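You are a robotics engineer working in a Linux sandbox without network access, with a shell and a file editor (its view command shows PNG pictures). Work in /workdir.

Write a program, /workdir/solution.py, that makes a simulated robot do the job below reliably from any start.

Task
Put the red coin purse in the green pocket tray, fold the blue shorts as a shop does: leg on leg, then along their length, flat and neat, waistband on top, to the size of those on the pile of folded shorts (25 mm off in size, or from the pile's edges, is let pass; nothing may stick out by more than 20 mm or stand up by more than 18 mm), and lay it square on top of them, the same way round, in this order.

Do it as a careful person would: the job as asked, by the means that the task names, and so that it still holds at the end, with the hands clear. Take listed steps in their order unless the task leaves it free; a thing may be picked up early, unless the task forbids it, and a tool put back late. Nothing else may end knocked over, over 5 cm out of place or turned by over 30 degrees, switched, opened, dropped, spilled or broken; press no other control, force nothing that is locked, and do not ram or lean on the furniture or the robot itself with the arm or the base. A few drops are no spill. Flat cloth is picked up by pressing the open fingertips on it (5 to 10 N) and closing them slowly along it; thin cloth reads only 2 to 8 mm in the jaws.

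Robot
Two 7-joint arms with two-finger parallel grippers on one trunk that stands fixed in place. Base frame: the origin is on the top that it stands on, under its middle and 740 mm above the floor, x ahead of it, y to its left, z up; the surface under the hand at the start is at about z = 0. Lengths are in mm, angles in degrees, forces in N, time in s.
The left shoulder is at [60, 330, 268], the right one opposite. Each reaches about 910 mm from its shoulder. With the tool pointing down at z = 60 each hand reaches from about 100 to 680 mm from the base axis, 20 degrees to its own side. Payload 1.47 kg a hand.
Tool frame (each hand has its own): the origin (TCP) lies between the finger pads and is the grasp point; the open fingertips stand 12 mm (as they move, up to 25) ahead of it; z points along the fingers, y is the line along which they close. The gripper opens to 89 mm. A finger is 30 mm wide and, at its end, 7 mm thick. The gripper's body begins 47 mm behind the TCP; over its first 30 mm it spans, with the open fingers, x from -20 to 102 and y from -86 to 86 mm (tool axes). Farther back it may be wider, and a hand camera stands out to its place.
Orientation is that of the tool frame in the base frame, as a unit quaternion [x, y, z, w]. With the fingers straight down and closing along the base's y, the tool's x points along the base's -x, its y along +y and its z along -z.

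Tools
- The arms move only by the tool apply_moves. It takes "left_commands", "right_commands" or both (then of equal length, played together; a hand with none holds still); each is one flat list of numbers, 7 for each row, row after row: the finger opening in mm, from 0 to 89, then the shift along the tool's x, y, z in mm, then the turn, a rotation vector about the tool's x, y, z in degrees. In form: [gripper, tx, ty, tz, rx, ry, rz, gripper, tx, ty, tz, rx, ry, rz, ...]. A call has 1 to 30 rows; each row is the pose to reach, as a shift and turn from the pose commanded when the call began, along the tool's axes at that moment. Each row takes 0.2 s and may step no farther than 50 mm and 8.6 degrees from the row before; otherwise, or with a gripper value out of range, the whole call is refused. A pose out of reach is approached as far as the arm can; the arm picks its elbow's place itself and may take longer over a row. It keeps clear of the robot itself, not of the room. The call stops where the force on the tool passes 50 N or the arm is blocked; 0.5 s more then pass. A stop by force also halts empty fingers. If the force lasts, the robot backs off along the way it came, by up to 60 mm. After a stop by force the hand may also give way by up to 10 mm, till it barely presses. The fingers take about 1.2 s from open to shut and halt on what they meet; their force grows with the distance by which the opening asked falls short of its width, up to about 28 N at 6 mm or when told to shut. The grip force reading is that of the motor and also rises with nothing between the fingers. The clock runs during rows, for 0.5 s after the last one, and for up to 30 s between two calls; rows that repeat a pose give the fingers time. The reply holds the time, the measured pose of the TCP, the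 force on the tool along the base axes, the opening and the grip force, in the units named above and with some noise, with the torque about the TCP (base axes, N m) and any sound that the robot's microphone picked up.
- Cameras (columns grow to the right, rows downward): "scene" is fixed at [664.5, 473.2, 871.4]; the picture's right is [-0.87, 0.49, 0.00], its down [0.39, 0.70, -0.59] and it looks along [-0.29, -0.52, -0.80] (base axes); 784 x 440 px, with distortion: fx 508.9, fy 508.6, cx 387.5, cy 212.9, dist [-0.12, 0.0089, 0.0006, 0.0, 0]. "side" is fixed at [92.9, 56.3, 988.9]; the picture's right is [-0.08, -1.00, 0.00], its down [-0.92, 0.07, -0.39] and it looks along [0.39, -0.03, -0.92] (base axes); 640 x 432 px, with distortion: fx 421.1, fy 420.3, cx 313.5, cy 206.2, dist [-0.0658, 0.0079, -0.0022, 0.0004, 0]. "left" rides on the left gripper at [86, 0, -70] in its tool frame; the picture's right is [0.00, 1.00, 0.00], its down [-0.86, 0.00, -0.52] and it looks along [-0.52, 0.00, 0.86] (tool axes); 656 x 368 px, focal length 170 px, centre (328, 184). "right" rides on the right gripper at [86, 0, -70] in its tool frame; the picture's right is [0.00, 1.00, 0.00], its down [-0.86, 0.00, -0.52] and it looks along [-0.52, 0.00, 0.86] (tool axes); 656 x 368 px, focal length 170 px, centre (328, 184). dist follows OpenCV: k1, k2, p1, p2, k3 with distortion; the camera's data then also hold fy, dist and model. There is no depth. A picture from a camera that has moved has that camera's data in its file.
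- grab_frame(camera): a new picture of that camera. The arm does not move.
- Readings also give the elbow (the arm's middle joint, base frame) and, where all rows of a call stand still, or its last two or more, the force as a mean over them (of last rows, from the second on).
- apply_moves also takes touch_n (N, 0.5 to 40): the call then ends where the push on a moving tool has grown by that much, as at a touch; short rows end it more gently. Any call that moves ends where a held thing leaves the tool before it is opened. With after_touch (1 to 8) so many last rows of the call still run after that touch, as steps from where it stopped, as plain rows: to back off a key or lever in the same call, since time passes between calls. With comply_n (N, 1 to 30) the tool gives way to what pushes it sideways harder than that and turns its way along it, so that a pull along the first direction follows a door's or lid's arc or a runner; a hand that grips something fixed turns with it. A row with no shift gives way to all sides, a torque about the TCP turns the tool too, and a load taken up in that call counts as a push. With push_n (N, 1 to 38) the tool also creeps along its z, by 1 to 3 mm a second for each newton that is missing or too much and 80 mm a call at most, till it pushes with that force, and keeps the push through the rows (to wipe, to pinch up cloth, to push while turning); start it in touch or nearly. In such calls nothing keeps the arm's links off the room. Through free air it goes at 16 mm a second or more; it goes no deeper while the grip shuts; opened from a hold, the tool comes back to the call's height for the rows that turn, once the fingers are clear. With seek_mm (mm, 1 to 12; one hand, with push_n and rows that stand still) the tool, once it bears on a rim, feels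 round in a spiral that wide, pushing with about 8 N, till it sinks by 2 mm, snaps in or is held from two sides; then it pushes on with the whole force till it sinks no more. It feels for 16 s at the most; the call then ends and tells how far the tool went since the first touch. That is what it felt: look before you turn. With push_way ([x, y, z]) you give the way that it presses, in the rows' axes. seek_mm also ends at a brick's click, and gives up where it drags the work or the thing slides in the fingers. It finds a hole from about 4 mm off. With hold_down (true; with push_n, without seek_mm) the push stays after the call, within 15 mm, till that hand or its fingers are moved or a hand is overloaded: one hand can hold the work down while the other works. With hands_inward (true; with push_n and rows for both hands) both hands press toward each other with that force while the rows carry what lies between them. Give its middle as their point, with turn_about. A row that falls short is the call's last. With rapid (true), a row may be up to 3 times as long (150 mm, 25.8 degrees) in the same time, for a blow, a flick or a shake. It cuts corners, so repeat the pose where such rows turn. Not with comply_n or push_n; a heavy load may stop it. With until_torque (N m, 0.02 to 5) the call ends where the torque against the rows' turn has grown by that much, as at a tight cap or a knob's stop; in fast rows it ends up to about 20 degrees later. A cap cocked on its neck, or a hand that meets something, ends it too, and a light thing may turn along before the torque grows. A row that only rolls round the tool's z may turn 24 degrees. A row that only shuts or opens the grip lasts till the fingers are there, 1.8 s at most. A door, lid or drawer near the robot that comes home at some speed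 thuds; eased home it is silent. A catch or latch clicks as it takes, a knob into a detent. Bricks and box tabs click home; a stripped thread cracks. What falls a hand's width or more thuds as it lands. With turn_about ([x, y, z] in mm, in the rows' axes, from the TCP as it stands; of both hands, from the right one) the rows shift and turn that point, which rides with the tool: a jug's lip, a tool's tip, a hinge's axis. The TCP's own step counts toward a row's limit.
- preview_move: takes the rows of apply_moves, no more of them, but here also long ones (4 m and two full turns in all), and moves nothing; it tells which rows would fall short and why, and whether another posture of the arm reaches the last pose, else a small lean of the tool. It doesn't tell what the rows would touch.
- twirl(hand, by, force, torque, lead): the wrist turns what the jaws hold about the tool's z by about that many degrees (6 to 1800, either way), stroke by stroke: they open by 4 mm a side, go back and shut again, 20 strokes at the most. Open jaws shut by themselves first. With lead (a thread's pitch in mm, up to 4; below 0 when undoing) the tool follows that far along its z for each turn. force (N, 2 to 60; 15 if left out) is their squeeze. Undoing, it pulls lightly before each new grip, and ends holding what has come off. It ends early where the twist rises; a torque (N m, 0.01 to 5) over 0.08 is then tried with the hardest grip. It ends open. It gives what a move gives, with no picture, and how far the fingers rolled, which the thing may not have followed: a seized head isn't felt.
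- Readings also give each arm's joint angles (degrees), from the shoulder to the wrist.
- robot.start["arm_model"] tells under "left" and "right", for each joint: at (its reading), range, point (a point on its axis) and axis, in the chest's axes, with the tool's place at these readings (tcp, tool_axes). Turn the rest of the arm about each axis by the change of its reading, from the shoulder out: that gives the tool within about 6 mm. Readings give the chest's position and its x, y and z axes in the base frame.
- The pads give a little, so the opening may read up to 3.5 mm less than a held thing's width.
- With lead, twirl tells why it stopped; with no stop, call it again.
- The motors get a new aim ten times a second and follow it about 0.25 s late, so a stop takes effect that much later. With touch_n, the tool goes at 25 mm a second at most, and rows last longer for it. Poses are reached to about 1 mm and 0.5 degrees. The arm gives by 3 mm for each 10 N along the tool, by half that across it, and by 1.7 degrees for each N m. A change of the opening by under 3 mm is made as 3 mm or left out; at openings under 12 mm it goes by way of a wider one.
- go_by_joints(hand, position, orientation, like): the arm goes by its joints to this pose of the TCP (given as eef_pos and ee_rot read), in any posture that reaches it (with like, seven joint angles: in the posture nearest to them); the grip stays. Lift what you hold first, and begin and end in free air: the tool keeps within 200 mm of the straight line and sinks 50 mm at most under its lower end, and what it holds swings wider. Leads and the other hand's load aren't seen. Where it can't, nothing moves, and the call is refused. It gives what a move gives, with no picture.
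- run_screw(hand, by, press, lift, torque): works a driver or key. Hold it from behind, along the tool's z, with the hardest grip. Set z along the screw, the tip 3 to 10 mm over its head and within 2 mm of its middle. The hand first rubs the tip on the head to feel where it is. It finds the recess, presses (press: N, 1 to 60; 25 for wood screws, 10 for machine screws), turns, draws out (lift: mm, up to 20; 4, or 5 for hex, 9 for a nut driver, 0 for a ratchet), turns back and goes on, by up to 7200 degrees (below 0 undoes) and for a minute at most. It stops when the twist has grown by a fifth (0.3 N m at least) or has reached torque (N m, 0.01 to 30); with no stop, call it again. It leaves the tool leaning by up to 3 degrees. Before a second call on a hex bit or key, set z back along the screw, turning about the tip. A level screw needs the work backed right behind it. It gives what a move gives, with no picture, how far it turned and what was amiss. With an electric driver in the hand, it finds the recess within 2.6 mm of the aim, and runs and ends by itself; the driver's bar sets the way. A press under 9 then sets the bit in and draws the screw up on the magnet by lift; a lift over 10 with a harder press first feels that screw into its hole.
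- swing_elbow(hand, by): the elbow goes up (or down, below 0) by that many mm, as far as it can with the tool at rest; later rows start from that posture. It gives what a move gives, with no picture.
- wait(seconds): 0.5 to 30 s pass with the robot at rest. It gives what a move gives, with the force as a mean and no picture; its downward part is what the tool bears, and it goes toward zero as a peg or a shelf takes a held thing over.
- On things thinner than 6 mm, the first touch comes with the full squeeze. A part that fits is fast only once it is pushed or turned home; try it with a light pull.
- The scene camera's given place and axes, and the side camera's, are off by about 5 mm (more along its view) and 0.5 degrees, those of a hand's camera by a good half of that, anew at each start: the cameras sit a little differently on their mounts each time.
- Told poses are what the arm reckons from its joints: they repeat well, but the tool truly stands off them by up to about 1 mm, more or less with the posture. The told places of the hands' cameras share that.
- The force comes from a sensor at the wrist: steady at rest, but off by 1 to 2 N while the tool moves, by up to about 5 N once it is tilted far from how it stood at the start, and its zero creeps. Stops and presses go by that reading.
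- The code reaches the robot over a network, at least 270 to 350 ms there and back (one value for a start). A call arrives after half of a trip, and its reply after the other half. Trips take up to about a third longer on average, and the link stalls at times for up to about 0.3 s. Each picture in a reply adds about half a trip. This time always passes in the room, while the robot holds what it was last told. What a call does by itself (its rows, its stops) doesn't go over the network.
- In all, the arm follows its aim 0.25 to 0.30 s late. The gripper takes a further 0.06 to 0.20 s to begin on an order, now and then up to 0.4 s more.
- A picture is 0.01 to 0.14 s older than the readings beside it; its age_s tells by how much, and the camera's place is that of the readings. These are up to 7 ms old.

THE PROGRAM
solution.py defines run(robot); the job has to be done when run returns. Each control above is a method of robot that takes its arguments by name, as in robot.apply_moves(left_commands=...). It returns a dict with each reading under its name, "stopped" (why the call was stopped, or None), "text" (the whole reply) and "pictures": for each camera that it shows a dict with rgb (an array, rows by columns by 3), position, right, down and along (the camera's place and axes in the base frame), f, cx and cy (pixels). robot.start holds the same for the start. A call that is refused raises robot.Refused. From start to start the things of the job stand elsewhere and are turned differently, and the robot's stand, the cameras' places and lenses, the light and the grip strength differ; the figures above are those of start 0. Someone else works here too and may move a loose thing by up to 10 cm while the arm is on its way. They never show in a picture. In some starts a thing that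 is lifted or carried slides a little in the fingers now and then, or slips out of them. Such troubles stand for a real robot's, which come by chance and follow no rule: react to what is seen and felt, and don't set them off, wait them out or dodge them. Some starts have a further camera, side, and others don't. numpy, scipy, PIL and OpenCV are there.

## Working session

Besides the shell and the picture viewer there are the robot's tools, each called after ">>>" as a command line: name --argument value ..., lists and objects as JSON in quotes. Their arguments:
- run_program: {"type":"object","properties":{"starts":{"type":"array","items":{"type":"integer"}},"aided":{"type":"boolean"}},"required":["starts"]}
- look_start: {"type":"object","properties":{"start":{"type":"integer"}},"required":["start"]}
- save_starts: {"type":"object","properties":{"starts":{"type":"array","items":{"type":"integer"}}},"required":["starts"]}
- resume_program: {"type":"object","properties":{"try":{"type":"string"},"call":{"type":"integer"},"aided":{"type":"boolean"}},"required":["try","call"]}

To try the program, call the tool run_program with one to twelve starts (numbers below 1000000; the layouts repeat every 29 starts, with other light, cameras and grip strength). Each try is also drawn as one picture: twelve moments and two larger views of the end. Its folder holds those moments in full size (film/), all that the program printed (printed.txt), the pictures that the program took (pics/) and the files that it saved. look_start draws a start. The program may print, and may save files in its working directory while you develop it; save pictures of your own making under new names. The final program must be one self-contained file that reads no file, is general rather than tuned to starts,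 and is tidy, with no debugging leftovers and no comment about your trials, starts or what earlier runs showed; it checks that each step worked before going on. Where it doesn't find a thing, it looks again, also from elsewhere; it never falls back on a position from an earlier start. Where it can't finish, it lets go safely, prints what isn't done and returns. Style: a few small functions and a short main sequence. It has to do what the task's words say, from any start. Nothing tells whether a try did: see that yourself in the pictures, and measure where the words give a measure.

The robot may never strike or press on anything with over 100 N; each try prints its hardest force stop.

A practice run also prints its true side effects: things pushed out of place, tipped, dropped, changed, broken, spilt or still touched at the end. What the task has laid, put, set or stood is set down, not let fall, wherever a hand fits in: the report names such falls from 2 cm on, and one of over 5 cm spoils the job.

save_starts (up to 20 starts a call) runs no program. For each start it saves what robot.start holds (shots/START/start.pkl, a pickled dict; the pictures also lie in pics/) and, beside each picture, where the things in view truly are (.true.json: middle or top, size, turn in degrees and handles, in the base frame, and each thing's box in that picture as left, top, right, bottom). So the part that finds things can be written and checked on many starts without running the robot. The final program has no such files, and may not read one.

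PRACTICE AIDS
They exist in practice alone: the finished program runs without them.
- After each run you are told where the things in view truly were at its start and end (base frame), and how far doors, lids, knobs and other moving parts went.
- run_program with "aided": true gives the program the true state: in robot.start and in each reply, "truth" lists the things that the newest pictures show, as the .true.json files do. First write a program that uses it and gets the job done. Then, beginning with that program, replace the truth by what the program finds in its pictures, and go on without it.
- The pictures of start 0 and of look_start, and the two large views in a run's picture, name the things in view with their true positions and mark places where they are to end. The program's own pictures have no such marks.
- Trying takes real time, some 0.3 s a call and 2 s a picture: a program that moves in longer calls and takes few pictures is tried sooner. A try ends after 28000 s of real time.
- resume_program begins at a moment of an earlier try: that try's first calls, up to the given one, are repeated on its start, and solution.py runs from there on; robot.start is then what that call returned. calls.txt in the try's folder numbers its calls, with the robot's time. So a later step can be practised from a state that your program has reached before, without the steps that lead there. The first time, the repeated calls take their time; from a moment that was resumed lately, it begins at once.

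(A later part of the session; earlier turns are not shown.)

View /workdir/dev/a.png

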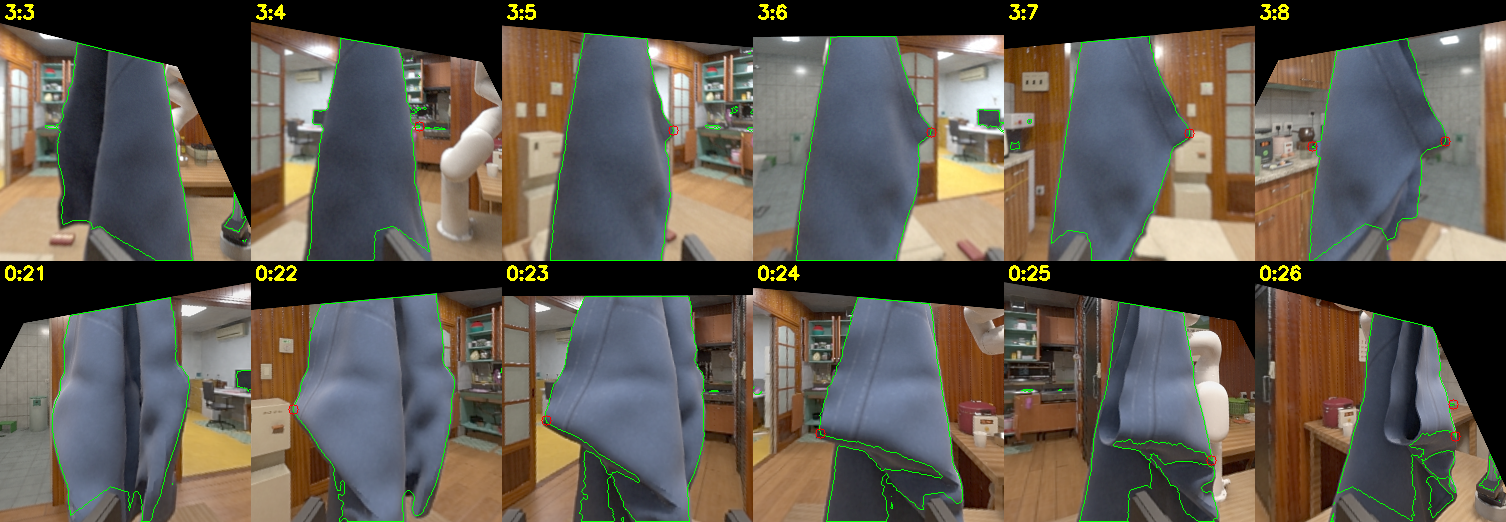

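```bash
cd /workdir/src; ls; cat a_base.py
```

```text
a_base.py
b_find.py
c_corner.py
d_hang.py
dbg.py
ed.py
mk
x1.py
x2.py
x3.py
x4.py
"""Puts the purse in the tray, folds the shorts as a shop does and lays them on the pile.

Lengths are in mm, angles in degrees and places in the base frame.
"""
from collections import namedtuple
from itertools import product

import cv2
import numpy as np
from scipy import ndimage
from scipy.spatial.transform import Rotation

HANDS = ("left", "right")
OTHER = {"left": "right", "right": "left"}
SIDE = {"left": 1, "right": -1}
UP = np.array([0.0, 0.0, 1.0])
OPEN, SHUT = 89, 0
TIP = 24                                  # shut fingertips, ahead of the TCP
CAMERA = np.array([86.0, 0.0, -70.0])     # hand camera in the tool frame
CAMERA_LEAN = 31                          # angle between its view and the fingers

Pose = namedtuple("Pose", "at rot grip", defaults=(None, None, None))   # None: as before
Blob = namedtuple("Blob", "at size yaw outline whole")                  # yaw of the long side


class Trouble(Exception):
    """A step did not work."""


# ---------------------------------------------------------------- geometry

def vec(*xyz):
    return np.array(xyz, float)


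def norm(v):
    return np.linalg.norm(v, axis=-1)


def flat(v):
    return v * [1, 1, 0]


def toward(yaw):
    return vec(np.cos(np.radians(yaw)), np.sin(np.radians(yaw)), 0)


def heading(v):
    return float(np.degrees(np.arctan2(v[1], v[0])))


def wrap(angle, period=360):
    return (angle + period / 2) % period - period / 2


def spin(axis, angle):
    return Rotation.from_rotvec(np.asarray(axis, float) * angle, degrees=True)


def tool(yaw, tilt=0, roll=0):
    """Fingers leaning from straight down toward yaw; unrolled, the camera is ahead of them."""
    return spin(UP, yaw) * spin([0, 1, 0], -tilt) * spin([1, 0, 0], 180) * spin(UP, roll)


# ---------------------------------------------------------------- motion

class Arm:
    """Kinematics of one arm, for choosing poses and postures that it can reach."""

    def __init__(self, start, hand):
        model = {key: np.array(value) for key, value in start["arm_model"][hand].items()}
        self.zero, self.axes, self.tool_axes = model["at"], model["axis"], model["tool_axes"].T
        self.low, self.high = model["range"].T
        self.points = model["point"] + start["chest position"]
        self.tcp = model["tcp"] + start["chest position"]
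        self.shoulder, self.side = self.points[0], SIDE[hand]

    def forward(self, angles):
        rot, shift = np.tile(np.eye(3), (len(angles), 1, 1)), np.zeros((len(angles), 3))
        joints, axes = [], []
        for point, axis, turn in zip(self.points, self.axes, (angles - self.zero).T):
            joints.append(rot @ point + shift)
            axes.append(rot @ axis)
            rot = rot @ Rotation.from_rotvec(np.outer(turn, axis), degrees=True).as_matrix()
            shift = joints[-1] - rot @ point
        return rot @ self.tcp + shift, rot @ self.tool_axes, np.stack(joints, 1), np.stack(axes, 1)

    def solve(self, angles, at, rot):
        """Joint angles near the given ones for each pose, and how badly each one fits."""
        ease = vec(1, 1, 0.5, 1, 1, 1, 2)
        for _ in range(35):
            tcp, now, joints, axes = self.forward(angles)
            twist = Rotation.from_matrix(rot @ now.transpose(0, 2, 1)).as_rotvec()
            error = np.hstack([(at - tcp) / 300, twist])
            jac = np.dstack([np.cross(axes, tcp[:, None] - joints) / 300, axes]) * ease[:, None]
            pull = np.linalg.solve(jac.transpose(0, 2, 1) @ jac + 3e-3 * np.eye(6), error[..., None])
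            step = ease * (jac @ pull)[..., 0]
            step /= np.maximum(1, 2.5 * np.abs(step).max(1, keepdims=True))
            angles = np.clip(angles + np.degrees(step), self.low, self.high)
        return angles, 5000 * np.maximum(norm(error) - 0.005, 0) + self.strain(angles, at, rot, joints)

    def strain(self, angles, at, rot, joints):
        """A cost that grows near joint limits, the table, the arms' feet and the trunk."""
        elbow, wrist = joints[:, 3], joints[:, 5]
        parts = np.stack([elbow, (elbow + wrist) / 2, wrist, joints[:, 6],
                          at + rot @ vec(0, 0, -130), at + rot @ vec(50, 0, -90)], 1)
        cost = 2 * np.maximum(80 - parts[..., 2], 0).max(1)
        for foot, top, room in ((self.shoulder, 280, 150), (self.shoulder * [1, -1, 1], 600, 180),
                                (vec(0, 0, 0), 1000, 140)):
            gap = np.hypot(norm(flat(parts - foot)), np.maximum(parts[..., 2] - top, 0))
            cost += np.maximum(room - gap, 0).max(1)
        slack = np.minimum(angles - self.low, self.high - angles)
        cost += np.maximum(vec(15, 35, 15, 8, 25, 15, 20) - slack, 0).sum(1)
        return cost + 0.05 * np.abs(angles[:, 2] + 15 * self.side) + 0.02 * np.abs(angles[:, 4])

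    def rate(self, ways):
        """For lists of poses, all equally long: the cost of each and its best first posture."""
        seeds = []
        for way in ways:
            bearing = self.axes[0, 2] * heading(way[0].at - way[0].rot.apply([0, 0, 250]) - self.shoulder)
            seeds += [[bearing - 0.6 * upper, -30, upper, 120, fore, 60, 0]
                      for upper in (-45, 0, 45) for fore in (-70, 0, 70)]
        angles, worst, first = np.array(seeds), 0, None
        for poses in zip(*ways):
            angles, cost = self.solve(angles, np.repeat([p.at for p in poses], 9, 0),
                                      np.repeat([p.rot.as_matrix() for p in poses], 9, 0))
            worst, first = np.maximum(worst, cost), angles if first is None else first
        best = worst.reshape(-1, 9).argmin(1) + 9 * np.arange(len(ways))
        return worst[best], first[best]


def between(a, b, share):
    turn = Rotation.from_rotvec((a.rot.inv() * b.rot).as_rotvec() * share)
    return Pose(a.at + share * (b.at - a.at), a.rot * turn, a.grip + share * (b.grip - a.grip))


def smoothed(path, rows):
    """The path as a running mean, which keeps hanging cloth from swinging."""
    padded = path[:1] * (rows - 1) + path + path[-1:] * (rows - 1)
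    spans = [padded[i:i + rows] for i in range(len(path) + rows - 1)]
    return [Pose(np.mean([p.at for p in span], 0), Rotation.concatenate([p.rot for p in span]).mean(),
                 span[-1].grip) for span in spans]


class Rig:
    """The robot, moved by poses in the base frame."""

    def __init__(self, robot):
        self.robot, self.state = robot, robot.start
        self.arms = {hand: Arm(robot.start, hand) for hand in HANDS}
        self.grips = dict.fromkeys(HANDS, OPEN)

    def pose(self, hand):
        return Pose(vec(*self.state[hand + "_eef_pos"]), Rotation.from_quat(self.state[hand + "_ee_rot"]),
                    self.grips[hand])

    def opening(self, hand):
        return self.state[hand + "_opening"]

    def distance(self, hand, place):
        return norm(flat(place - self.arms[hand].shoulder))

    def bearing(self, hand, place):
        return heading(place - self.arms[hand].shoulder)

    def picture(self, camera):
        picture = self.robot.grab_frame(camera=camera)["pictures"][camera]
        return View(picture, self.opening(camera) if camera in HANDS else None)

    def wait(self, seconds):
        self.state = self.robot.wait(seconds=seconds)

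    def paths(self, stages, step):
        """Rows for each hand, such that the hands reach each stage together."""
        paths = {hand: [self.pose(hand)] for hand in stages[0]}
        for stage in stages:
            legs = [(path, path[-1], Pose(*(old if new is None else new for old, new in zip(path[-1], stage[hand]))))
                    for hand, path in paths.items()]
            rows = 1 + int(max(max(norm(b.at - a.at) / step, np.degrees((a.rot.inv() * b.rot).magnitude()) / 8)
                               for _, a, b in legs))
            for path, a, b in legs:
                path += [between(a, b, (row + 1) / rows) for row in range(rows)]
        return paths

    def move_both(self, stages, step=45, calm=1, **feel):
        """Goes through stages, each with a pose for each hand; tells whether a touch ended the move."""
        paths = {hand: smoothed(path, calm)[1:] for hand, path in self.paths(stages, step).items()}
        while any(paths.values()):
            commands, aims = {}, {}
            for hand, path in paths.items():
                here, part, paths[hand] = self.pose(hand), path[:30], path[30:]
                rows = [[np.clip(p.grip, SHUT, OPEN), *here.rot.inv().apply(p.at - here.at),
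                         *(here.rot.inv() * p.rot).as_rotvec(degrees=True)] for p in part]
                commands[hand + "_commands"] = np.round(rows, 3).ravel().tolist()
                aims[hand], self.grips[hand] = part[-1].at, part[-1].grip
            self.state = self.robot.apply_moves(**commands, **feel)
            stop = self.state["stopped"]
            if stop and "touch_n" in feel and "force" in stop:
                return True
            if stop or ("push_n" not in feel and max(norm(self.pose(h).at - aims[h]) for h in aims) > 20):
                raise Trouble(stop or "a hand could not reach its place")
        return False

    def move(self, hand, *poses, **how):
        return self.move_both([{hand: pose} for pose in poses], **how)

    def travel(self, hand, ways, costs=0):
        """Goes by the joints to the start of the easiest of these ways, and returns that way."""
        strain, postures = self.arms[hand].rate(ways)
        for i in [i for i in np.argsort(strain + costs) if strain[i] < 70][:8]:
            first = ways[i][0]
            try:
                self.state = self.robot.go_by_joints(hand=hand, position=first.at.tolist(),
                                                     orientation=first.rot.as_quat().tolist(),
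                                                     like=postures[i].tolist())
            except self.robot.Refused:
                continue
            if norm(self.pose(hand).at - first.at) < 10:
                return ways[i]
        raise Trouble(f"the {hand} arm found no way")

    def park(self, hand, yaw=10):
        at = flat(self.arms[hand].shoulder) + 330 * toward(yaw * SIDE[hand]) + 430 * UP
        if norm(self.pose(hand).at - at) > 20:
            self.travel(hand, [[Pose(at, tool(yaw * SIDE[hand], tilt))] for tilt in (35, 20)], [0, 20])

    def look(self, hand, place, height):
        """A picture from the hand's camera, taken as squarely above the place as it can be."""
        ways, costs, bearing = [], [], self.bearing(hand, place)
        for turn in (0, -45, 45, -90, 90):
            for back in (-80, 0, 80, 180):
                rot = tool(bearing + turn, CAMERA_LEAN - 8 + np.degrees(np.arctan2(back, height)))
                ways.append([Pose(place - back * toward(bearing + turn) + height * UP - rot.apply(CAMERA), rot)])
                costs.append(abs(turn) / 15 + abs(back) / 8)
        self.travel(hand, ways, costs)
        return self.picture(hand)


# ---------------------------------------------------------------- seeing

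class View:
    """A picture with its camera's data. Colours are logarithms of red and blue over green."""

    def __init__(self, picture, opening=None):
        self.rgb, self.at = picture["rgb"], vec(*picture["position"])
        self.axes = np.array([picture[name] for name in ("right", "down", "along")], float)
        self.focal = vec(picture["f"], picture.get("fy", picture["f"]))
        self.centre = vec(picture["cx"], picture["cy"])
        self.bend = (0, 0) if picture.get("dist") is None else picture["dist"][:2]
        red, self.light, blue = cv2.split(np.log(cv2.GaussianBlur(self.rgb.astype(np.float32), (0, 0), 0.8) + 6))
        self.red, self.blue = red - self.light, blue - self.light
        self.sight = np.ones_like(red)
        if opening is not None:
            self.hide_gripper(opening / 2)

    def hide_gripper(self, gap):
        tip, rot = TIP - 11 * (2 * gap / OPEN) ** 2, spin([0, 1, 0], CAMERA_LEAN)
        finger = [(x, y, z) for x in (-17, 17) for y, z in ((gap - 1, tip), (gap + 9, tip), (gap + 18, -22),
                                                            (gap + 26, -45), (gap - 3, -45))]
        for side in (-1, 1):
            up, right, along = rot.apply(np.multiply(finger, [1, side, 1]) - CAMERA).T
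            shadow = self.centre + self.focal * np.column_stack([right, -up]) / along[:, None]
            cv2.fillConvexPoly(self.sight, cv2.convexHull(shadow.astype(np.int32)), 0)
        self.sight[int(0.88 * len(self.sight)):] = 0

    def pixels(self, points):
        seen = (points - self.at) @ self.axes.T
        xy = seen[..., :2] / np.maximum(seen[..., 2:], 1e-3)
        square = np.minimum((xy ** 2).sum(-1, keepdims=True), 1.6)
        return self.centre + self.focal * xy * (1 + square * (self.bend[0] + square * self.bend[1]))

    def sample(self, layer, points, outside=-1):
        where = np.clip(self.pixels(points), -9, 9999).astype(np.float32)
        return cv2.remap(layer, where, None, cv2.INTER_LINEAR, borderValue=outside)

    def match(self, colour):
        """Above zero where the picture shows this colour."""
        if colour == "red":
            return np.minimum(self.red + self.blue - 0.28, self.red - 0.35)
        if colour == "green":
            return np.minimum(-0.25 - self.red - self.blue, -self.red)
        if colour == "beige":
            return np.minimum(0.13 - np.abs(self.red - self.blue - 0.34), self.light - 4.3)
        return np.minimum(self.blue - 0.06, 0.1 - self.red)


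def grid(middle, reach, cell, first=(1, 0, 0), second=(0, 1, 0)):
    """Points of a square patch of a plane, rows along the first axis."""
    steps = np.arange(-reach, reach + cell / 2, cell)
    return middle + steps[:, None, None] * vec(*first) + steps[None, :, None] * vec(*second)


def outlines(mask, points, bridge=3):
    """Outlines of the patches in a mask over a grid, as points in space, largest first."""
    mask = cv2.morphologyEx(mask.astype(np.uint8), cv2.MORPH_CLOSE,
                            cv2.getStructuringElement(cv2.MORPH_ELLIPSE, (bridge, bridge)))
    found = cv2.findContours(mask, cv2.RETR_EXTERNAL, cv2.CHAIN_APPROX_NONE)[0]
    return [points[c[:, 0, 1], c[:, 0, 0]] for c in sorted(found, key=cv2.contourArea, reverse=True) if len(c) > 12]


def blobs(view, colour, points):
    """Patches of one colour on a level grid, each with its smallest rectangle."""
    cell, found = norm(points[0, 1] - points[0, 0]), []
    shown = (view.sample(view.match(colour), points) > 0) & (view.sample(view.sight, points) > 0.5)
    inner = ndimage.minimum_filter(view.sight, 9, mode="constant")
    for outline in outlines(shown, points, 2 * int(6 / cell) + 1):
        (x, y), size, yaw = cv2.minAreaRect(outline[:, :2].astype(np.float32))
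        whole = view.sample(inner, outline[None]).min() > 0.5
        found.append(Blob(vec(x, y, outline[0, 2]), vec(max(size), min(size)), yaw + 90 * (size[0] < size[1]),
                          outline, whole))
    return found
```

```bash
cd /workdir/src; cat b_find.py c_corner.py
```

```text
Thing = namedtuple("Thing", "name colour height least most")   # bounds of length and width
PURSE = Thing("purse", "red", 17, (60, 32), (125, 85))
TRAY = Thing("tray", "green", 19, (110, 80), (200, 160))
HEAP = Thing("shorts", "blue", 30, (150, 100), (800, 700))
PILE = Thing("pile", "beige", 38, (240, 200), (420, 380))


def sightings(view, thing, points):
    return [b for b in blobs(view, thing.colour, points) if (b.size > thing.least).all() and (b.size < thing.most).all()]


def locate(views, thing):
    """The rough place on which most views agree, or None."""
    table, best, place = grid(vec(350, 0, thing.height), 900, 4), 0.5, None
    for view in views:
        for blob in sightings(view, thing, table):
            patch = grid(blob.at, blob.size[1] / 4, 4)
            votes = sum(((v.sample(v.sight, patch) > 0.5) * ((v.sample(v.match(thing.colour), patch) > 0) - 0.3)).mean()
                        for v in views) + 0.2 * blob.whole
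            if votes > best and blob.at[0] > -50:
                best, place = votes, blob.at
    return place


def search(rig, thing):
    """Looks over the table from the parked hands, turning them further each time."""
    for yaw in (10, 45, -15):
        for hand in HANDS:
            rig.park(hand, yaw)
        place = locate([rig.picture(camera) for camera in rig.robot.start["pictures"]], thing)
        if place is not None:
            return place
    raise Trouble(f"the {thing.name} could not be found")


def measure(view, thing, near):
    """The thing as this view shows it near the given place, or None."""
    found = sightings(view, thing, grid(flat(near) + thing.height * UP, 300, 1))
    return min(found, key=lambda blob: norm(blob.at - near), default=None)


def inspect(rig, hand, thing, near, height):
    """Measures the thing from right above it; returns the measure and the view."""
    for _ in range(4):
        view = rig.look(hand, near, height)
        blob = measure(view, thing, near)
        if blob and blob.whole and norm(flat(blob.at - near)) < 0.25 * height:
            return blob, view
        near, height = blob.at if blob else search(rig, thing), height + 30
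    raise Trouble(f"the {thing.name} could not be measured")


# ---------------------------------------------------------------- purse

def grip_ways(rig, hand, purse, tray):
    """Ways over purse and tray that close across the purse and lay it along the tray."""
    ways, costs = [], []
    for yaw in (purse.yaw, purse.yaw + 180):
        for end in tray.yaw + np.arange(0, 360, 90):
            if abs(wrap(end - yaw)) < 100:
                ways.append([Pose(flat(purse.at) + 130 * UP, tool(yaw)), Pose(flat(purse.at) + 26 * UP, tool(yaw)),
                             Pose(flat(tray.at) + 130 * UP, tool(end)), Pose(flat(tray.at) + 26 * UP, tool(end))])
                costs.append(abs(wrap(end - yaw)) / 30 + abs(wrap(end - tray.yaw, 180)) / 15)
    return ways, costs


def pick_purse(rig, hand, purse, tray):
    """Takes the purse, following it if it has moved; returns the way on to the tray."""
    for _ in range(4):
        way = rig.travel(hand, *grip_ways(rig, hand, purse, tray))
        seen = measure(rig.picture(hand), PURSE, purse.at)
        if seen and seen.whole and norm(seen.at - purse.at) < 10 and abs(wrap(seen.yaw - purse.yaw, 180)) < 10:
            rig.move(hand, Pose(way[1].at + 25 * UP, grip=80))
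            if not rig.move(hand, way[1], step=5, touch_n=6):
                rig.move(hand, Pose(grip=SHUT))
                if 0.7 * purse.size[1] < rig.opening(hand) < 1.2 * purse.size[1]:
                    return way
            rig.move(hand, Pose(grip=OPEN), way[0])
        purse = inspect(rig, hand, PURSE, seen.at if seen else purse.at, 260)[0]
    raise Trouble("the purse could not be taken")


def lies_in(purse, tray):
    off = spin(UP, -tray.yaw).apply(purse.outline - tray.at)
    return (np.abs(off[:, :2]) < tray.size / 2 - 3).all()


def stow_purse(rig, purse_at, tray_at):
    """Puts the purse in the tray and looks that it lies there; returns the tray."""
    hand = min(HANDS, key=lambda h: sum(abs(rig.distance(h, at) - 430) ** 3 for at in (purse_at, tray_at)))
    rig.park(OTHER[hand])
    for _ in range(5):
        tray, view = inspect(rig, hand, TRAY, tray_at, 280)
        purse = measure(view, PURSE, tray.at)
        if purse and lies_in(purse, tray):
            return tray
        try:
            purse = inspect(rig, hand, PURSE, purse.at if purse else purse_at, 260)[0]
            way = pick_purse(rig, hand, purse, tray)
            rig.move(hand, way[0], Pose(way[2].at + 50 * UP, way[2].rot), step=35)
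            tray = measure(rig.picture(hand), TRAY, tray.at) or tray
            rig.move(hand, Pose(flat(tray.at) + 130 * UP), Pose(flat(tray.at) + 50 * UP))
            rig.move(hand, Pose(flat(tray.at) + 20 * UP), step=4, touch_n=3)
            rig.move(hand, Pose(grip=rig.opening(hand) + 16))
        except Trouble as trouble:
            print("Trying the purse again:", trouble)
            set_down(rig, hand)
        rig.move(hand, Pose(flat(rig.pose(hand).at) + 110 * UP), Pose(flat(rig.pose(hand).at) + 170 * UP, grip=OPEN))
        tray_at = tray.at
    raise Trouble("the purse is not in the tray")


def set_down(rig, hand):
    """Lowers what the hand still holds till it touches, and lets go."""
    if rig.grips[hand] == SHUT and rig.opening(hand) > 1.5:
        rig.move(hand, Pose(flat(rig.pose(hand).at) + 26 * UP), step=5, touch_n=4)
    rig.move(hand, Pose(grip=min(OPEN, rig.opening(hand) + 20)))


# ---------------------------------------------------------------- finding the waist

BAND = 40      # height of a waistband
Corner = namedtuple("Corner", "at before after flaw")   # its two edges as unit vectors


def edge(points):
    """Middle, direction and waviness of the line through these points."""
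    middle = points.mean(0)
    _, spread, axes = np.linalg.svd(points - middle, full_matrices=False)
    return middle, axes[0] * np.sign(axes[0] @ (points[-1] - points[0])), spread[1] / np.sqrt(len(points))


def meeting(lines):
    """The point nearest to lines given as point and direction, and its distance from each."""
    across = [np.eye(3) - np.outer(way, way) / (way @ way) for _, way in lines]
    at = np.linalg.lstsq(sum(across), sum(m @ p for m, (p, _) in zip(across, lines)), rcond=None)[0]
    return at, np.array([norm(m @ (at - p)) for m, (p, _) in zip(across, lines)])


def corners(outline, arm):
    """Corners that jut from an outline; flaw is least for sharp square ones with straight edges."""
    outline = ndimage.gaussian_filter1d(outline, 1.5, axis=0, mode="wrap")
    run = np.cumsum(norm(outline - np.roll(outline, 1, 0)))
    line = np.stack([np.interp(np.arange(run[-1]), run, c, period=run[-1]) for c in outline.T], 1)
    inside = np.cross(line - line[0], np.roll(line, -1, 0) - line[0]).sum(0)
    into, out = line - np.roll(line, arm // 2, 0), np.roll(line, -(arm // 2), 0) - line
    bend = np.degrees(np.arctan2(np.cross(into, out) @ inside / (norm(inside) + 1e-9), (into * out).sum(1)))
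    found = []
    for i in np.flatnonzero((bend > 35) & (bend == ndimage.maximum_filter1d(bend, arm, mode="wrap"))):
        a, b = (edge(line[(i + way * np.arange(4, arm)) % len(line)]) for way in (-1, 1))
        blunt = norm(meeting([a[:2], b[:2]])[0] - line[i])
        angle = np.degrees(np.arccos(np.clip(a[1] @ b[1], -1, 1)))
        found.append(Corner(line[i], a[1], b[1], blunt + 2 * (a[2] + b[2]) + abs(angle - 92) / 8))
    return sorted(found, key=lambda corner: corner.flaw)


def lying_corners(view, near):
    points = grid(flat(near) + 10 * UP, 400, 1)
    shown = (view.sample(view.match("blue"), points) > 0) & (view.sample(view.sight, points) > 0.5)
    inner = ndimage.minimum_filter(view.sight, 15, mode="constant")
    return [corner for outline in outlines(shown, points)[:1] for corner in corners(outline, 28)
            if view.sample(inner, corner.at[None, None])[0, 0] > 0.5]


def band_seam(view, corner, along, across):
    """How clearly the waistband's seam shows as a dark line beside the edge 'along' of a lying corner."""
    points = corner + np.arange(BAND - 10, BAND + 11)[:, None, None] * across + np.arange(6, 20)[:, None] * along
    light = view.sample(view.light, points).mean(1)
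    return (np.minimum(light[:-8], light[8:]) - light[4:-4] - 0.2 * abs(light[0] - light[-1])).max()


def pinch_pose(place, rot):
    """The pose in which the lowest part of the fingertips meets this place."""
    return Pose(place - rot.apply([-15 * np.clip(5 * rot.apply([1, 0, 0])[2], -1, 1), 0, TIP]), rot)


def pinch(rig, hand, pose, opening):
    """Presses the open fingertips on lying cloth and closes them along it."""
    rig.move(hand, Pose(pose.at + 50 * UP, pose.rot, opening), Pose(pose.at + 14 * UP), Pose())
    rig.move(hand, Pose(pose.at - 15 * UP), step=5, touch_n=4)
    rig.move(hand, Pose(), Pose(grip=opening / 2), Pose(grip=SHUT), push_n=7)


def holds(rig, hand, layers=1):
    return rig.grips[hand] == SHUT and rig.opening(hand) > 1.15 * layers


def pick_corner(rig, hand, corner, seam, band):
    """Pinches up a waist corner, if it still lies there, and lifts the shorts by it."""
    ways, costs = [], []
    for turn in (0, 25, -25, 180, 155, -155):
        for tilt in (45, 30, 0, -25):
            place = flat(corner.at) + (15 + abs(turn) / 30) * seam + 5 * band
            pose = pinch_pose(place, tool(heading(seam) + turn, tilt))
            ways.append([Pose(pose.at + 120 * UP, pose.rot), pose])
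            costs.append(abs(wrap(turn, 180)) / 3 + abs(42 - tilt * np.cos(np.radians(turn))) / 2)
    above, pose = rig.travel(hand, ways, costs)
    if not any(norm(c.at - corner.at) < 15 for c in lying_corners(rig.picture(hand), corner.at)):
        return False
    pinch(rig, hand, pose, 36)
    rig.move(hand, above)
    return holds(rig, hand)


def lift_shorts(rig, heap_at):
    """Takes the shorts from their heap by a waist corner; returns the hand and which way round it holds them."""
    hand = min(HANDS, key=lambda h: rig.distance(h, heap_at) + 100 * SIDE[h])
    rig.park(OTHER[hand])
    for _ in range(3):
        heap, view = inspect(rig, hand, HEAP, heap_at, 380)
        heap_at, rough = heap.at, lying_corners(view, heap.at)[0]
        view = rig.look(hand, rough.at, 270)
        corner = min(lying_corners(view, rough.at), key=lambda c: c.flaw + norm(c.at - rough.at) / 20)
        band, seam = max((corner.before, corner.after), (corner.after, corner.before),
                         key=lambda edges: band_seam(view, corner.at, *edges))
        if norm(corner.at - rough.at) < 25 and pick_corner(rig, hand, corner, seam, band):
            return hand, np.sign(rig.pose(hand).rot.apply([1, 0, 0]) @ seam)
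    raise Trouble("no corner of the shorts could be taken")
```

```bash
cd /workdir/src; cat d_hang.py dbg.py x3.py mk
```

```text
# ---------------------------------------------------------------- hanging cloth

SPOT = vec(230, 0, 0)      # bare table between the arms


def hang(rig, hand, sense, height):
    """Holds the shorts up in front, so that the waistband juts toward the other arm."""
    side, here = SIDE[hand], rig.pose(hand).at
    clear = flat(here) + max(0, 330 - rig.distance(hand, here)) * toward(rig.bearing(hand, here))
    rig.move(hand, Pose(clear + 0.65 * height * UP),
             Pose(vec(500, 20 * side, height), tool(-20 * side, 80, -125 * side * sense)), calm=7)


def hanging_tips(view, top, drop):
    """Sight lines to corners that jut from hanging cloth, about so far below its top."""
    points = grid(top - drop * UP, 260, 1, UP, toward(heading(top - view.at) + 90))
    shown = (view.sample(view.match("blue"), points) > 0) & (view.sample(view.sight, points) > 0.5)
    inner, lines = ndimage.minimum_filter(view.sight, 9, mode="constant"), []
    for outline in outlines(shown, points)[:1]:
        for corner in corners(outline, 30):
            rise = (top - corner.at) / norm(top - corner.at)
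            if (abs(top[2] - corner.at[2] - drop) < 70 and max(corner.before @ rise, corner.after @ rise) > 0.85
                    and view.sample(inner, corner.at[None, None])[0, 0] > 0.5):
                lines.append((view.at, corner.at - view.at))
    return lines


def side_view(hand, place, aside):
    """A pose from which the hand's camera sees the place at this angle off straight ahead."""
    rot = tool(-SIDE[hand] * (35 + 0.45 * aside), 95)
    return Pose(place - 290 * toward(-SIDE[hand] * aside) + 70 * UP - rot.apply(CAMERA), rot, OPEN)


def find_tip(rig, hand, drop):
    """Where the free end of the hanging waistband is, seen from several sides; or None."""
    top, sights = rig.pose(OTHER[hand]).at, []
    asides = range(135, 0, -24)
    for aside in asides if -SIDE[hand] * heading(top - rig.pose(hand).at) > 75 else reversed(asides):
        rig.move(hand, side_view(hand, top - drop * UP, aside))
        sights.append(hanging_tips(rig.picture(hand), top, drop) + [None])
    best, tip = 0, None
    for choice in product(*sights):
        lines = [line for line in choice if line]
        if len(lines) > 1:
            at, misses = meeting(lines)
            doubt = misses.max() + abs(top[2] - at[2] - drop) / 4 - 11 * len(lines)
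            if doubt < best and norm(flat(top - at)) < 170:
                best, tip = doubt, at
    return tip


def present_tip(rig, hand, drop):
    """Turns the hanging shorts till this hand can meet the waistband's free end head on."""
    holder, side = OTHER[hand], SIDE[hand]
    for guess in (-35, 80, 30, 0):
        tip, top = find_tip(rig, hand, drop), rig.pose(holder)
        if tip is not None:
            yaw = heading(top.at + top.rot.apply(TIP * UP) - tip)
            if 20 < -side * yaw < 105:
                return tip, yaw
            guess = wrap(-70 - side * yaw)
        now = side * heading(top.rot.apply(UP))
        rig.move(holder, Pose(rot=spin(UP, side * (np.clip(now + guess, -15, 85) - now)) * top.rot), calm=8)
    raise Trouble("the waistband's free end was not seen")


def enclose(rig, hand, place, rot):
    """Slides the open fingers over the edge of the hanging cloth."""
    way = toward(heading(rot.apply(UP)))
    rig.move(hand, Pose(place - 80 * way, rot, OPEN), Pose(place), step=30)


def take_free_corner(rig, hand, slant):
    """Takes the other end of the waistband of the shorts that hang by one corner."""
    for _ in range(3):
        tip, yaw = present_tip(rig, hand, 335)
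        rot = tool(yaw, 80, slant)
        rig.move(hand, Pose(tip - 140 * toward((yaw + heading(tip - rig.pose(hand).at)) / 2)))
        rig.move(hand, Pose(tip - 80 * toward(yaw), rot)); pic(rig,'pre',hand)
        enclose(rig, hand, tip + 16 * toward(yaw) + 14 * UP, rot); pic(rig,'in',hand)
        rig.move(hand, Pose(grip=SHUT))
        if holds(rig, hand, 2):
            return
        rig.move(hand, Pose(grip=OPEN), Pose(tip - 80 * toward(yaw)))
    raise Trouble("the second corner of the waistband could not be taken")


def lay_band(rig):
    """Lays the stretched waistband on the free spot, with the legs trailing to the right."""
    def spread(middle, lean, yaw=-15, half=165):
        return {hand: Pose(middle + half * toward(yaw + 90 * side), tool(yaw - (110 - lean / 2) * side, lean))
                for hand, side in SIDE.items()}

    far = SPOT + 270 * toward(-42)
    rig.move_both([spread(vec(450, 0, 560), 45, 0, 150)], step=35, calm=4)
    rig.move_both([spread(far + 520 * UP, 50), spread(far + 320 * UP, 30), spread(SPOT + vec(40, -15, 55), 0),
                   spread(SPOT + 36 * UP, 0)], step=35, calm=3)
    rig.move_both([dict.fromkeys(HANDS, Pose(grip=50)), spread(SPOT + vec(-15, 0, 130), 0)])


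def lying_band(view):
    """Middle and length of the lying waistband's edge, and the yaw toward the legs."""
    points = grid(SPOT + 6 * UP, 280, 1)
    outline = outlines(view.sample(view.match("blue"), points) > 0, points)[0]
    middle, along, _ = edge(outline[(outline[:, 0] < SPOT[0] + 60) & (np.abs(outline[:, 1] - SPOT[1]) < 110)])
    inward = np.cross(along, UP) * np.sign(along[1])
    reach = (outline[(outline - middle) @ inward < 25] - middle) @ along
    middle = middle + along * (reach.max() + reach.min()) / 2
    return flat(outline[norm(outline - middle).argmin()]), np.ptp(reach), heading(inward)


def take_middle(rig):
    """Pinches the middle of the lying waistband, which folds leg on leg when it is lifted."""
    rig.move_both([{"left": Pose(vec(400, 170, 230), tool(-80, 70), OPEN),
                    "right": Pose(SPOT + vec(-60, 15, 170), tool(-15, 15), 60)}])
    middle, length, yaw = lying_band(rig.picture("right"))
    log('BAND',middle,length,yaw,spin(UP,-yaw).apply(cloth()[2:]-middle))
    pinch(rig, "right", pinch_pose(middle + 20 * toward(yaw), tool(yaw)), 60)
    return length


def join_ends(rig):
    """Lifts the waistband by its middle and strokes its halves together down to their ends."""
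    top, yaw = vec(420, 10, 320), -80
    rig.move("left", Pose(vec(430, 230, 230)))
    rig.move("right", Pose(top, tool(yaw)), calm=4)
    rig.move("left", Pose(top - 140 * toward(yaw) - 150 * UP, tool(yaw, 80))); pic(rig,'tent','left')
    enclose(rig, "left", top - 25 * toward(yaw) - 120 * UP, tool(yaw, 80))
    rig.move("left", Pose(grip=18), Pose(top - 25 * toward(yaw) - 170 * UP), step=15)
    rig.move("left", Pose(grip=SHUT))



# ================= development only =================
import json as _json, time as _time, traceback as _tb
_T0=_time.time(); TRUTH={}; RIG=[None]
def log(*a):
    f=lambda x: np.round(x).astype(int).tolist() if isinstance(x,np.ndarray) else round(x,2) if isinstance(x,float) else x
    with open('log.txt','a') as o: print(*[f(x) for x in a],file=o)
def cloth():
    t=TRUTH.get('blue shorts'); return np.array(t['own_corners']+[t['neck']]) if t else np.zeros((5,3))
class Spy:
    def __init__(s,r):
        s.r=r; s.start=dict(r.start); s.Refused=r.Refused; s.last=r.start; s.n=0; s.np=0; s.tag=''
        if 'arm_model' not in s.start: s.start['arm_model']=ARM_MODEL
        for t in r.start.get('truth') or []: TRUTH[t['name']]=t
    def __getattr__(s,name):
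        def call(**kw):
            who=[f.name for f in _tb.extract_stack()[:-1] if f.name not in('move','move_both','<listcomp>','picture','travel','wait','pic')][-1]
            s.n+=1
            try: L=getattr(s.r,name)(**kw)
            except s.Refused as e:
                log(f'#{s.n} {who} REFUSED',str(e)[:80],kw.get('hand'),np.array(kw.get('position',[])),np.array(kw.get('like',[]))); raise
            for t in L.get('truth') or []: TRUTH[t['name']]=t
            I=lambda v:' '.join('%.0f'%x for x in v)
            if name=='grab_frame':
                t=TRUTH.get('blue shorts')
                with open('piclog.txt','a') as f: print(_json.dumps({'cam':kw['camera'],'tag':s.tag or who,'truth':t,**{k:s.last[k] for h in HANDS for k in(h+'_eef_pos',h+'_ee_rot',h+'_opening')}}),file=f)
                log(f'#{s.n}   pic{s.np}',kw['camera'],s.tag or who,*((str(cloth().astype(int).tolist()).replace(', ',','),t['top_z']) if t else ())); s.np+=1; s.tag=''
            elif 'left_eef_pos' in L:
                s.last=L; hs=[h for h in HANDS if h+'_commands' in kw or kw.get('hand')==h]
                log(f"#{s.n} [{_time.time()-_T0:.0f}s t={L['time']:.0f}] {who}{'*' if name=='go_by_joints' else ''}",*[f"{h[0].upper()}({I(L[h+'_eef_pos'])}) o={L[h+'_opening']} F({I(L[h+'_ft_force'])}) q({I(L[h+'_joint angles'])})" for h in hs],(L['stopped'] or '')[:100])
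                x=[l[:150] for l in L['text'].split('\n') if l and not l.startswith(('left_','right_','chest','time','stopped in','stops so')) and 'allow a turn' not in l]
                if x: log('      !',x)
            return L
        return call
def pic(rig,tag,*cams):
    for c in cams:
        try: rig.robot.tag=tag; v=rig.picture(c)
        except rig.robot.Refused: v=None
    return v
def resume(robot):
    rig=Rig(robot)
    for h in HANDS: rig.grips[h]=0 if rig.opening(h)<12 else min(89,rig.opening(h))
    return rig
def variant(robot,n):
    return int(abs(robot.start['pictures']['scene']['position']).sum()*10+.5)%n
_run=run; _print=print
def print(*a,**k):
    _print(*a,**k)
    if not k: log('PRINT',*a)
def run(robot):
    try: _run(Spy(robot))
    except Exception as e: log('CRASH',_tb.format_exc()[-700:])
ARM_MODEL={'left': {'at': [60.6, -20.62, -21.25, 114.76, -7.37, 84.55, -138.79], 'range': [[-175.0, 175.0], [-116.0, 118.0], [-175.0, 175.0], [-3.0, 181.0], [-175.0, 175.0], [-95.0, 178.0], [-175.0, 175.0]], 'point': [[60.0, 330.0, 0.0], [60.0, 330.0, 0.0], [9.4, 419.9, 274.3], [48.4, 389.3, 291.5], [316.6, 167.0, 335.8], [316.6, 167.0, 335.8], [373.8, 116.8, 238.9]], 'axis': [[0.0, 0.0, -1.0], [0.8712, 0.4909, 0.0], [0.1729, -0.3068, -0.9359], [0.6454, 0.7531, -0.1277], [-0.748, 0.657, 0.0939], [0.6599, 0.7513, 0.0001], [-0.0008, 0.0006, 1.0]], 'slides': [False, False, False, False, False, False, False], 'tcp': [373.9, 116.7, 89.1], 'tool_axes': [[-1.0, 0.0015, -0.0008], [0.0015, 1.0, -0.0006], [0.0008, -0.0006, -1.0]]}, 'right': {'at': [62.43, -34.53, -24.76, 123.76, -13.71, 88.27, -137.92], 'range': [[-175.0, 175.0], [-116.0, 118.0], [-175.0, 175.0], [-3.0, 181.0], [-175.0, 175.0], [-95.0, 178.0], [-175.0, 175.0]], 'point': [[60.0, -330.0, 0.0], [60.0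, -330.0, 0.0], [-16.9, -477.2, 241.4], [20.8, -452.6, 268.4], [289.0, -235.5, 333.5], [289.0, -235.5, 333.5], [345.5, -184.5, 236.5]], 'axis': [[0.0, 0.0, 1.0], [-0.8865, 0.4628, 0.0], [-0.2623, -0.5025, 0.8238], [-0.6453, 0.7261, 0.2374], [0.7423, 0.6694, -0.0298], [-0.6697, 0.7426, 0.0005], [0.0, 0.0007, -1.0]], 'slides': [False, False, False, False, False, False, False], 'tcp': [345.5, -184.4, 86.7], 'tool_axes': [[-1.0, 0.0005, 0.0], [0.0005, 1.0, 0.0007], [0.0, 0.0007, -1.0]]}}
KEYS={0: [676, -215], 1: [295, -381], 2: [325, -497], 3: [416, -709], 4: [415, -639], 5: [639, -218], 6: [297, -616], 7: [347, -622], 8: [322, -496], 9: [264, -629], 10: [365, -608], 11: [321, -632], 12: [375, -540], 13: [437, -523], 14: [681, -211], 15: [295, -666], 16: [772, 303], 17: [262, -485], 18: [671, -210], 19: [270, -654], 20: [304, -615], 21: [380, -654], 22: [312, -611], 23: [691, -207], 24: [296, -627], 25: [425, -581], 26: [291, -549], 27: [97, -579], 28: [401, -558]}
def layout():
    c=TRUTH['blue shorts']['centre']
    return min(KEYS,key=lambda k:np.hypot(KEYS[k][0]-c[0],KEYS[k][1]-c[1]))
def held(C,A,droop,pl,pr,w=164,tw=0):
    v=toward(A+90); b=spin(toward(A),-droop).apply(v)
    Rr=spin(v,-pr)*tool(A-90,-min(90-droop,62)); Rl=spin(b,-pl)*tool(A-90,max(droop-10,0),tw)
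    return {'right':Pose(C,Rr),'left':Pose(C+w*b,Rl)}
def run(robot):
    rig=Rig(robot)
    views=[View(p,rig.opening(n) if n in HANDS else None) for n,p in robot.start['pictures'].items()]
    h,sense=lift_shorts(rig,locate(views,HEAP)); o=OTHER[h]
    rig.travel(o,[[side_view(o,vec(500,0,400),a) for a in(135,75,15)]])
    hang(rig,h,sense,730)
    take_free_corner(rig,o,45); pic(rig,'shut',o); p=rig.pose(o); log('W2TOOL',p.rot.inv().apply(cloth()[2]-p.at),heading(p.rot.apply(UP)),rig.opening(o))
    lay_band(rig)
    take_middle(rig)
    join_ends(rig); pic(rig,'zip','left'); p=rig.pose('left'); log('WTOOL',p.rot.inv().apply(cloth()[2:]-p.at),rig.opening('left'))
    rig.move_both([held(vec(420,-80,480),5,30,10,10),held(vec(340,-20,590),0,10,20,20)],calm=6)
    pic(rig,'hang','scene'); log('REL',cloth()-rig.pose('right').at)
#!/bin/bash
# mk [experiment] : builds solution.py with the development logger
cd /workdir/src; cat [a-h]_*.py $1 dbg.py > ../solution.py; python3 -m py_compile ../solution.py && rm -rf ../__pycache__ ../dev/a.png
```

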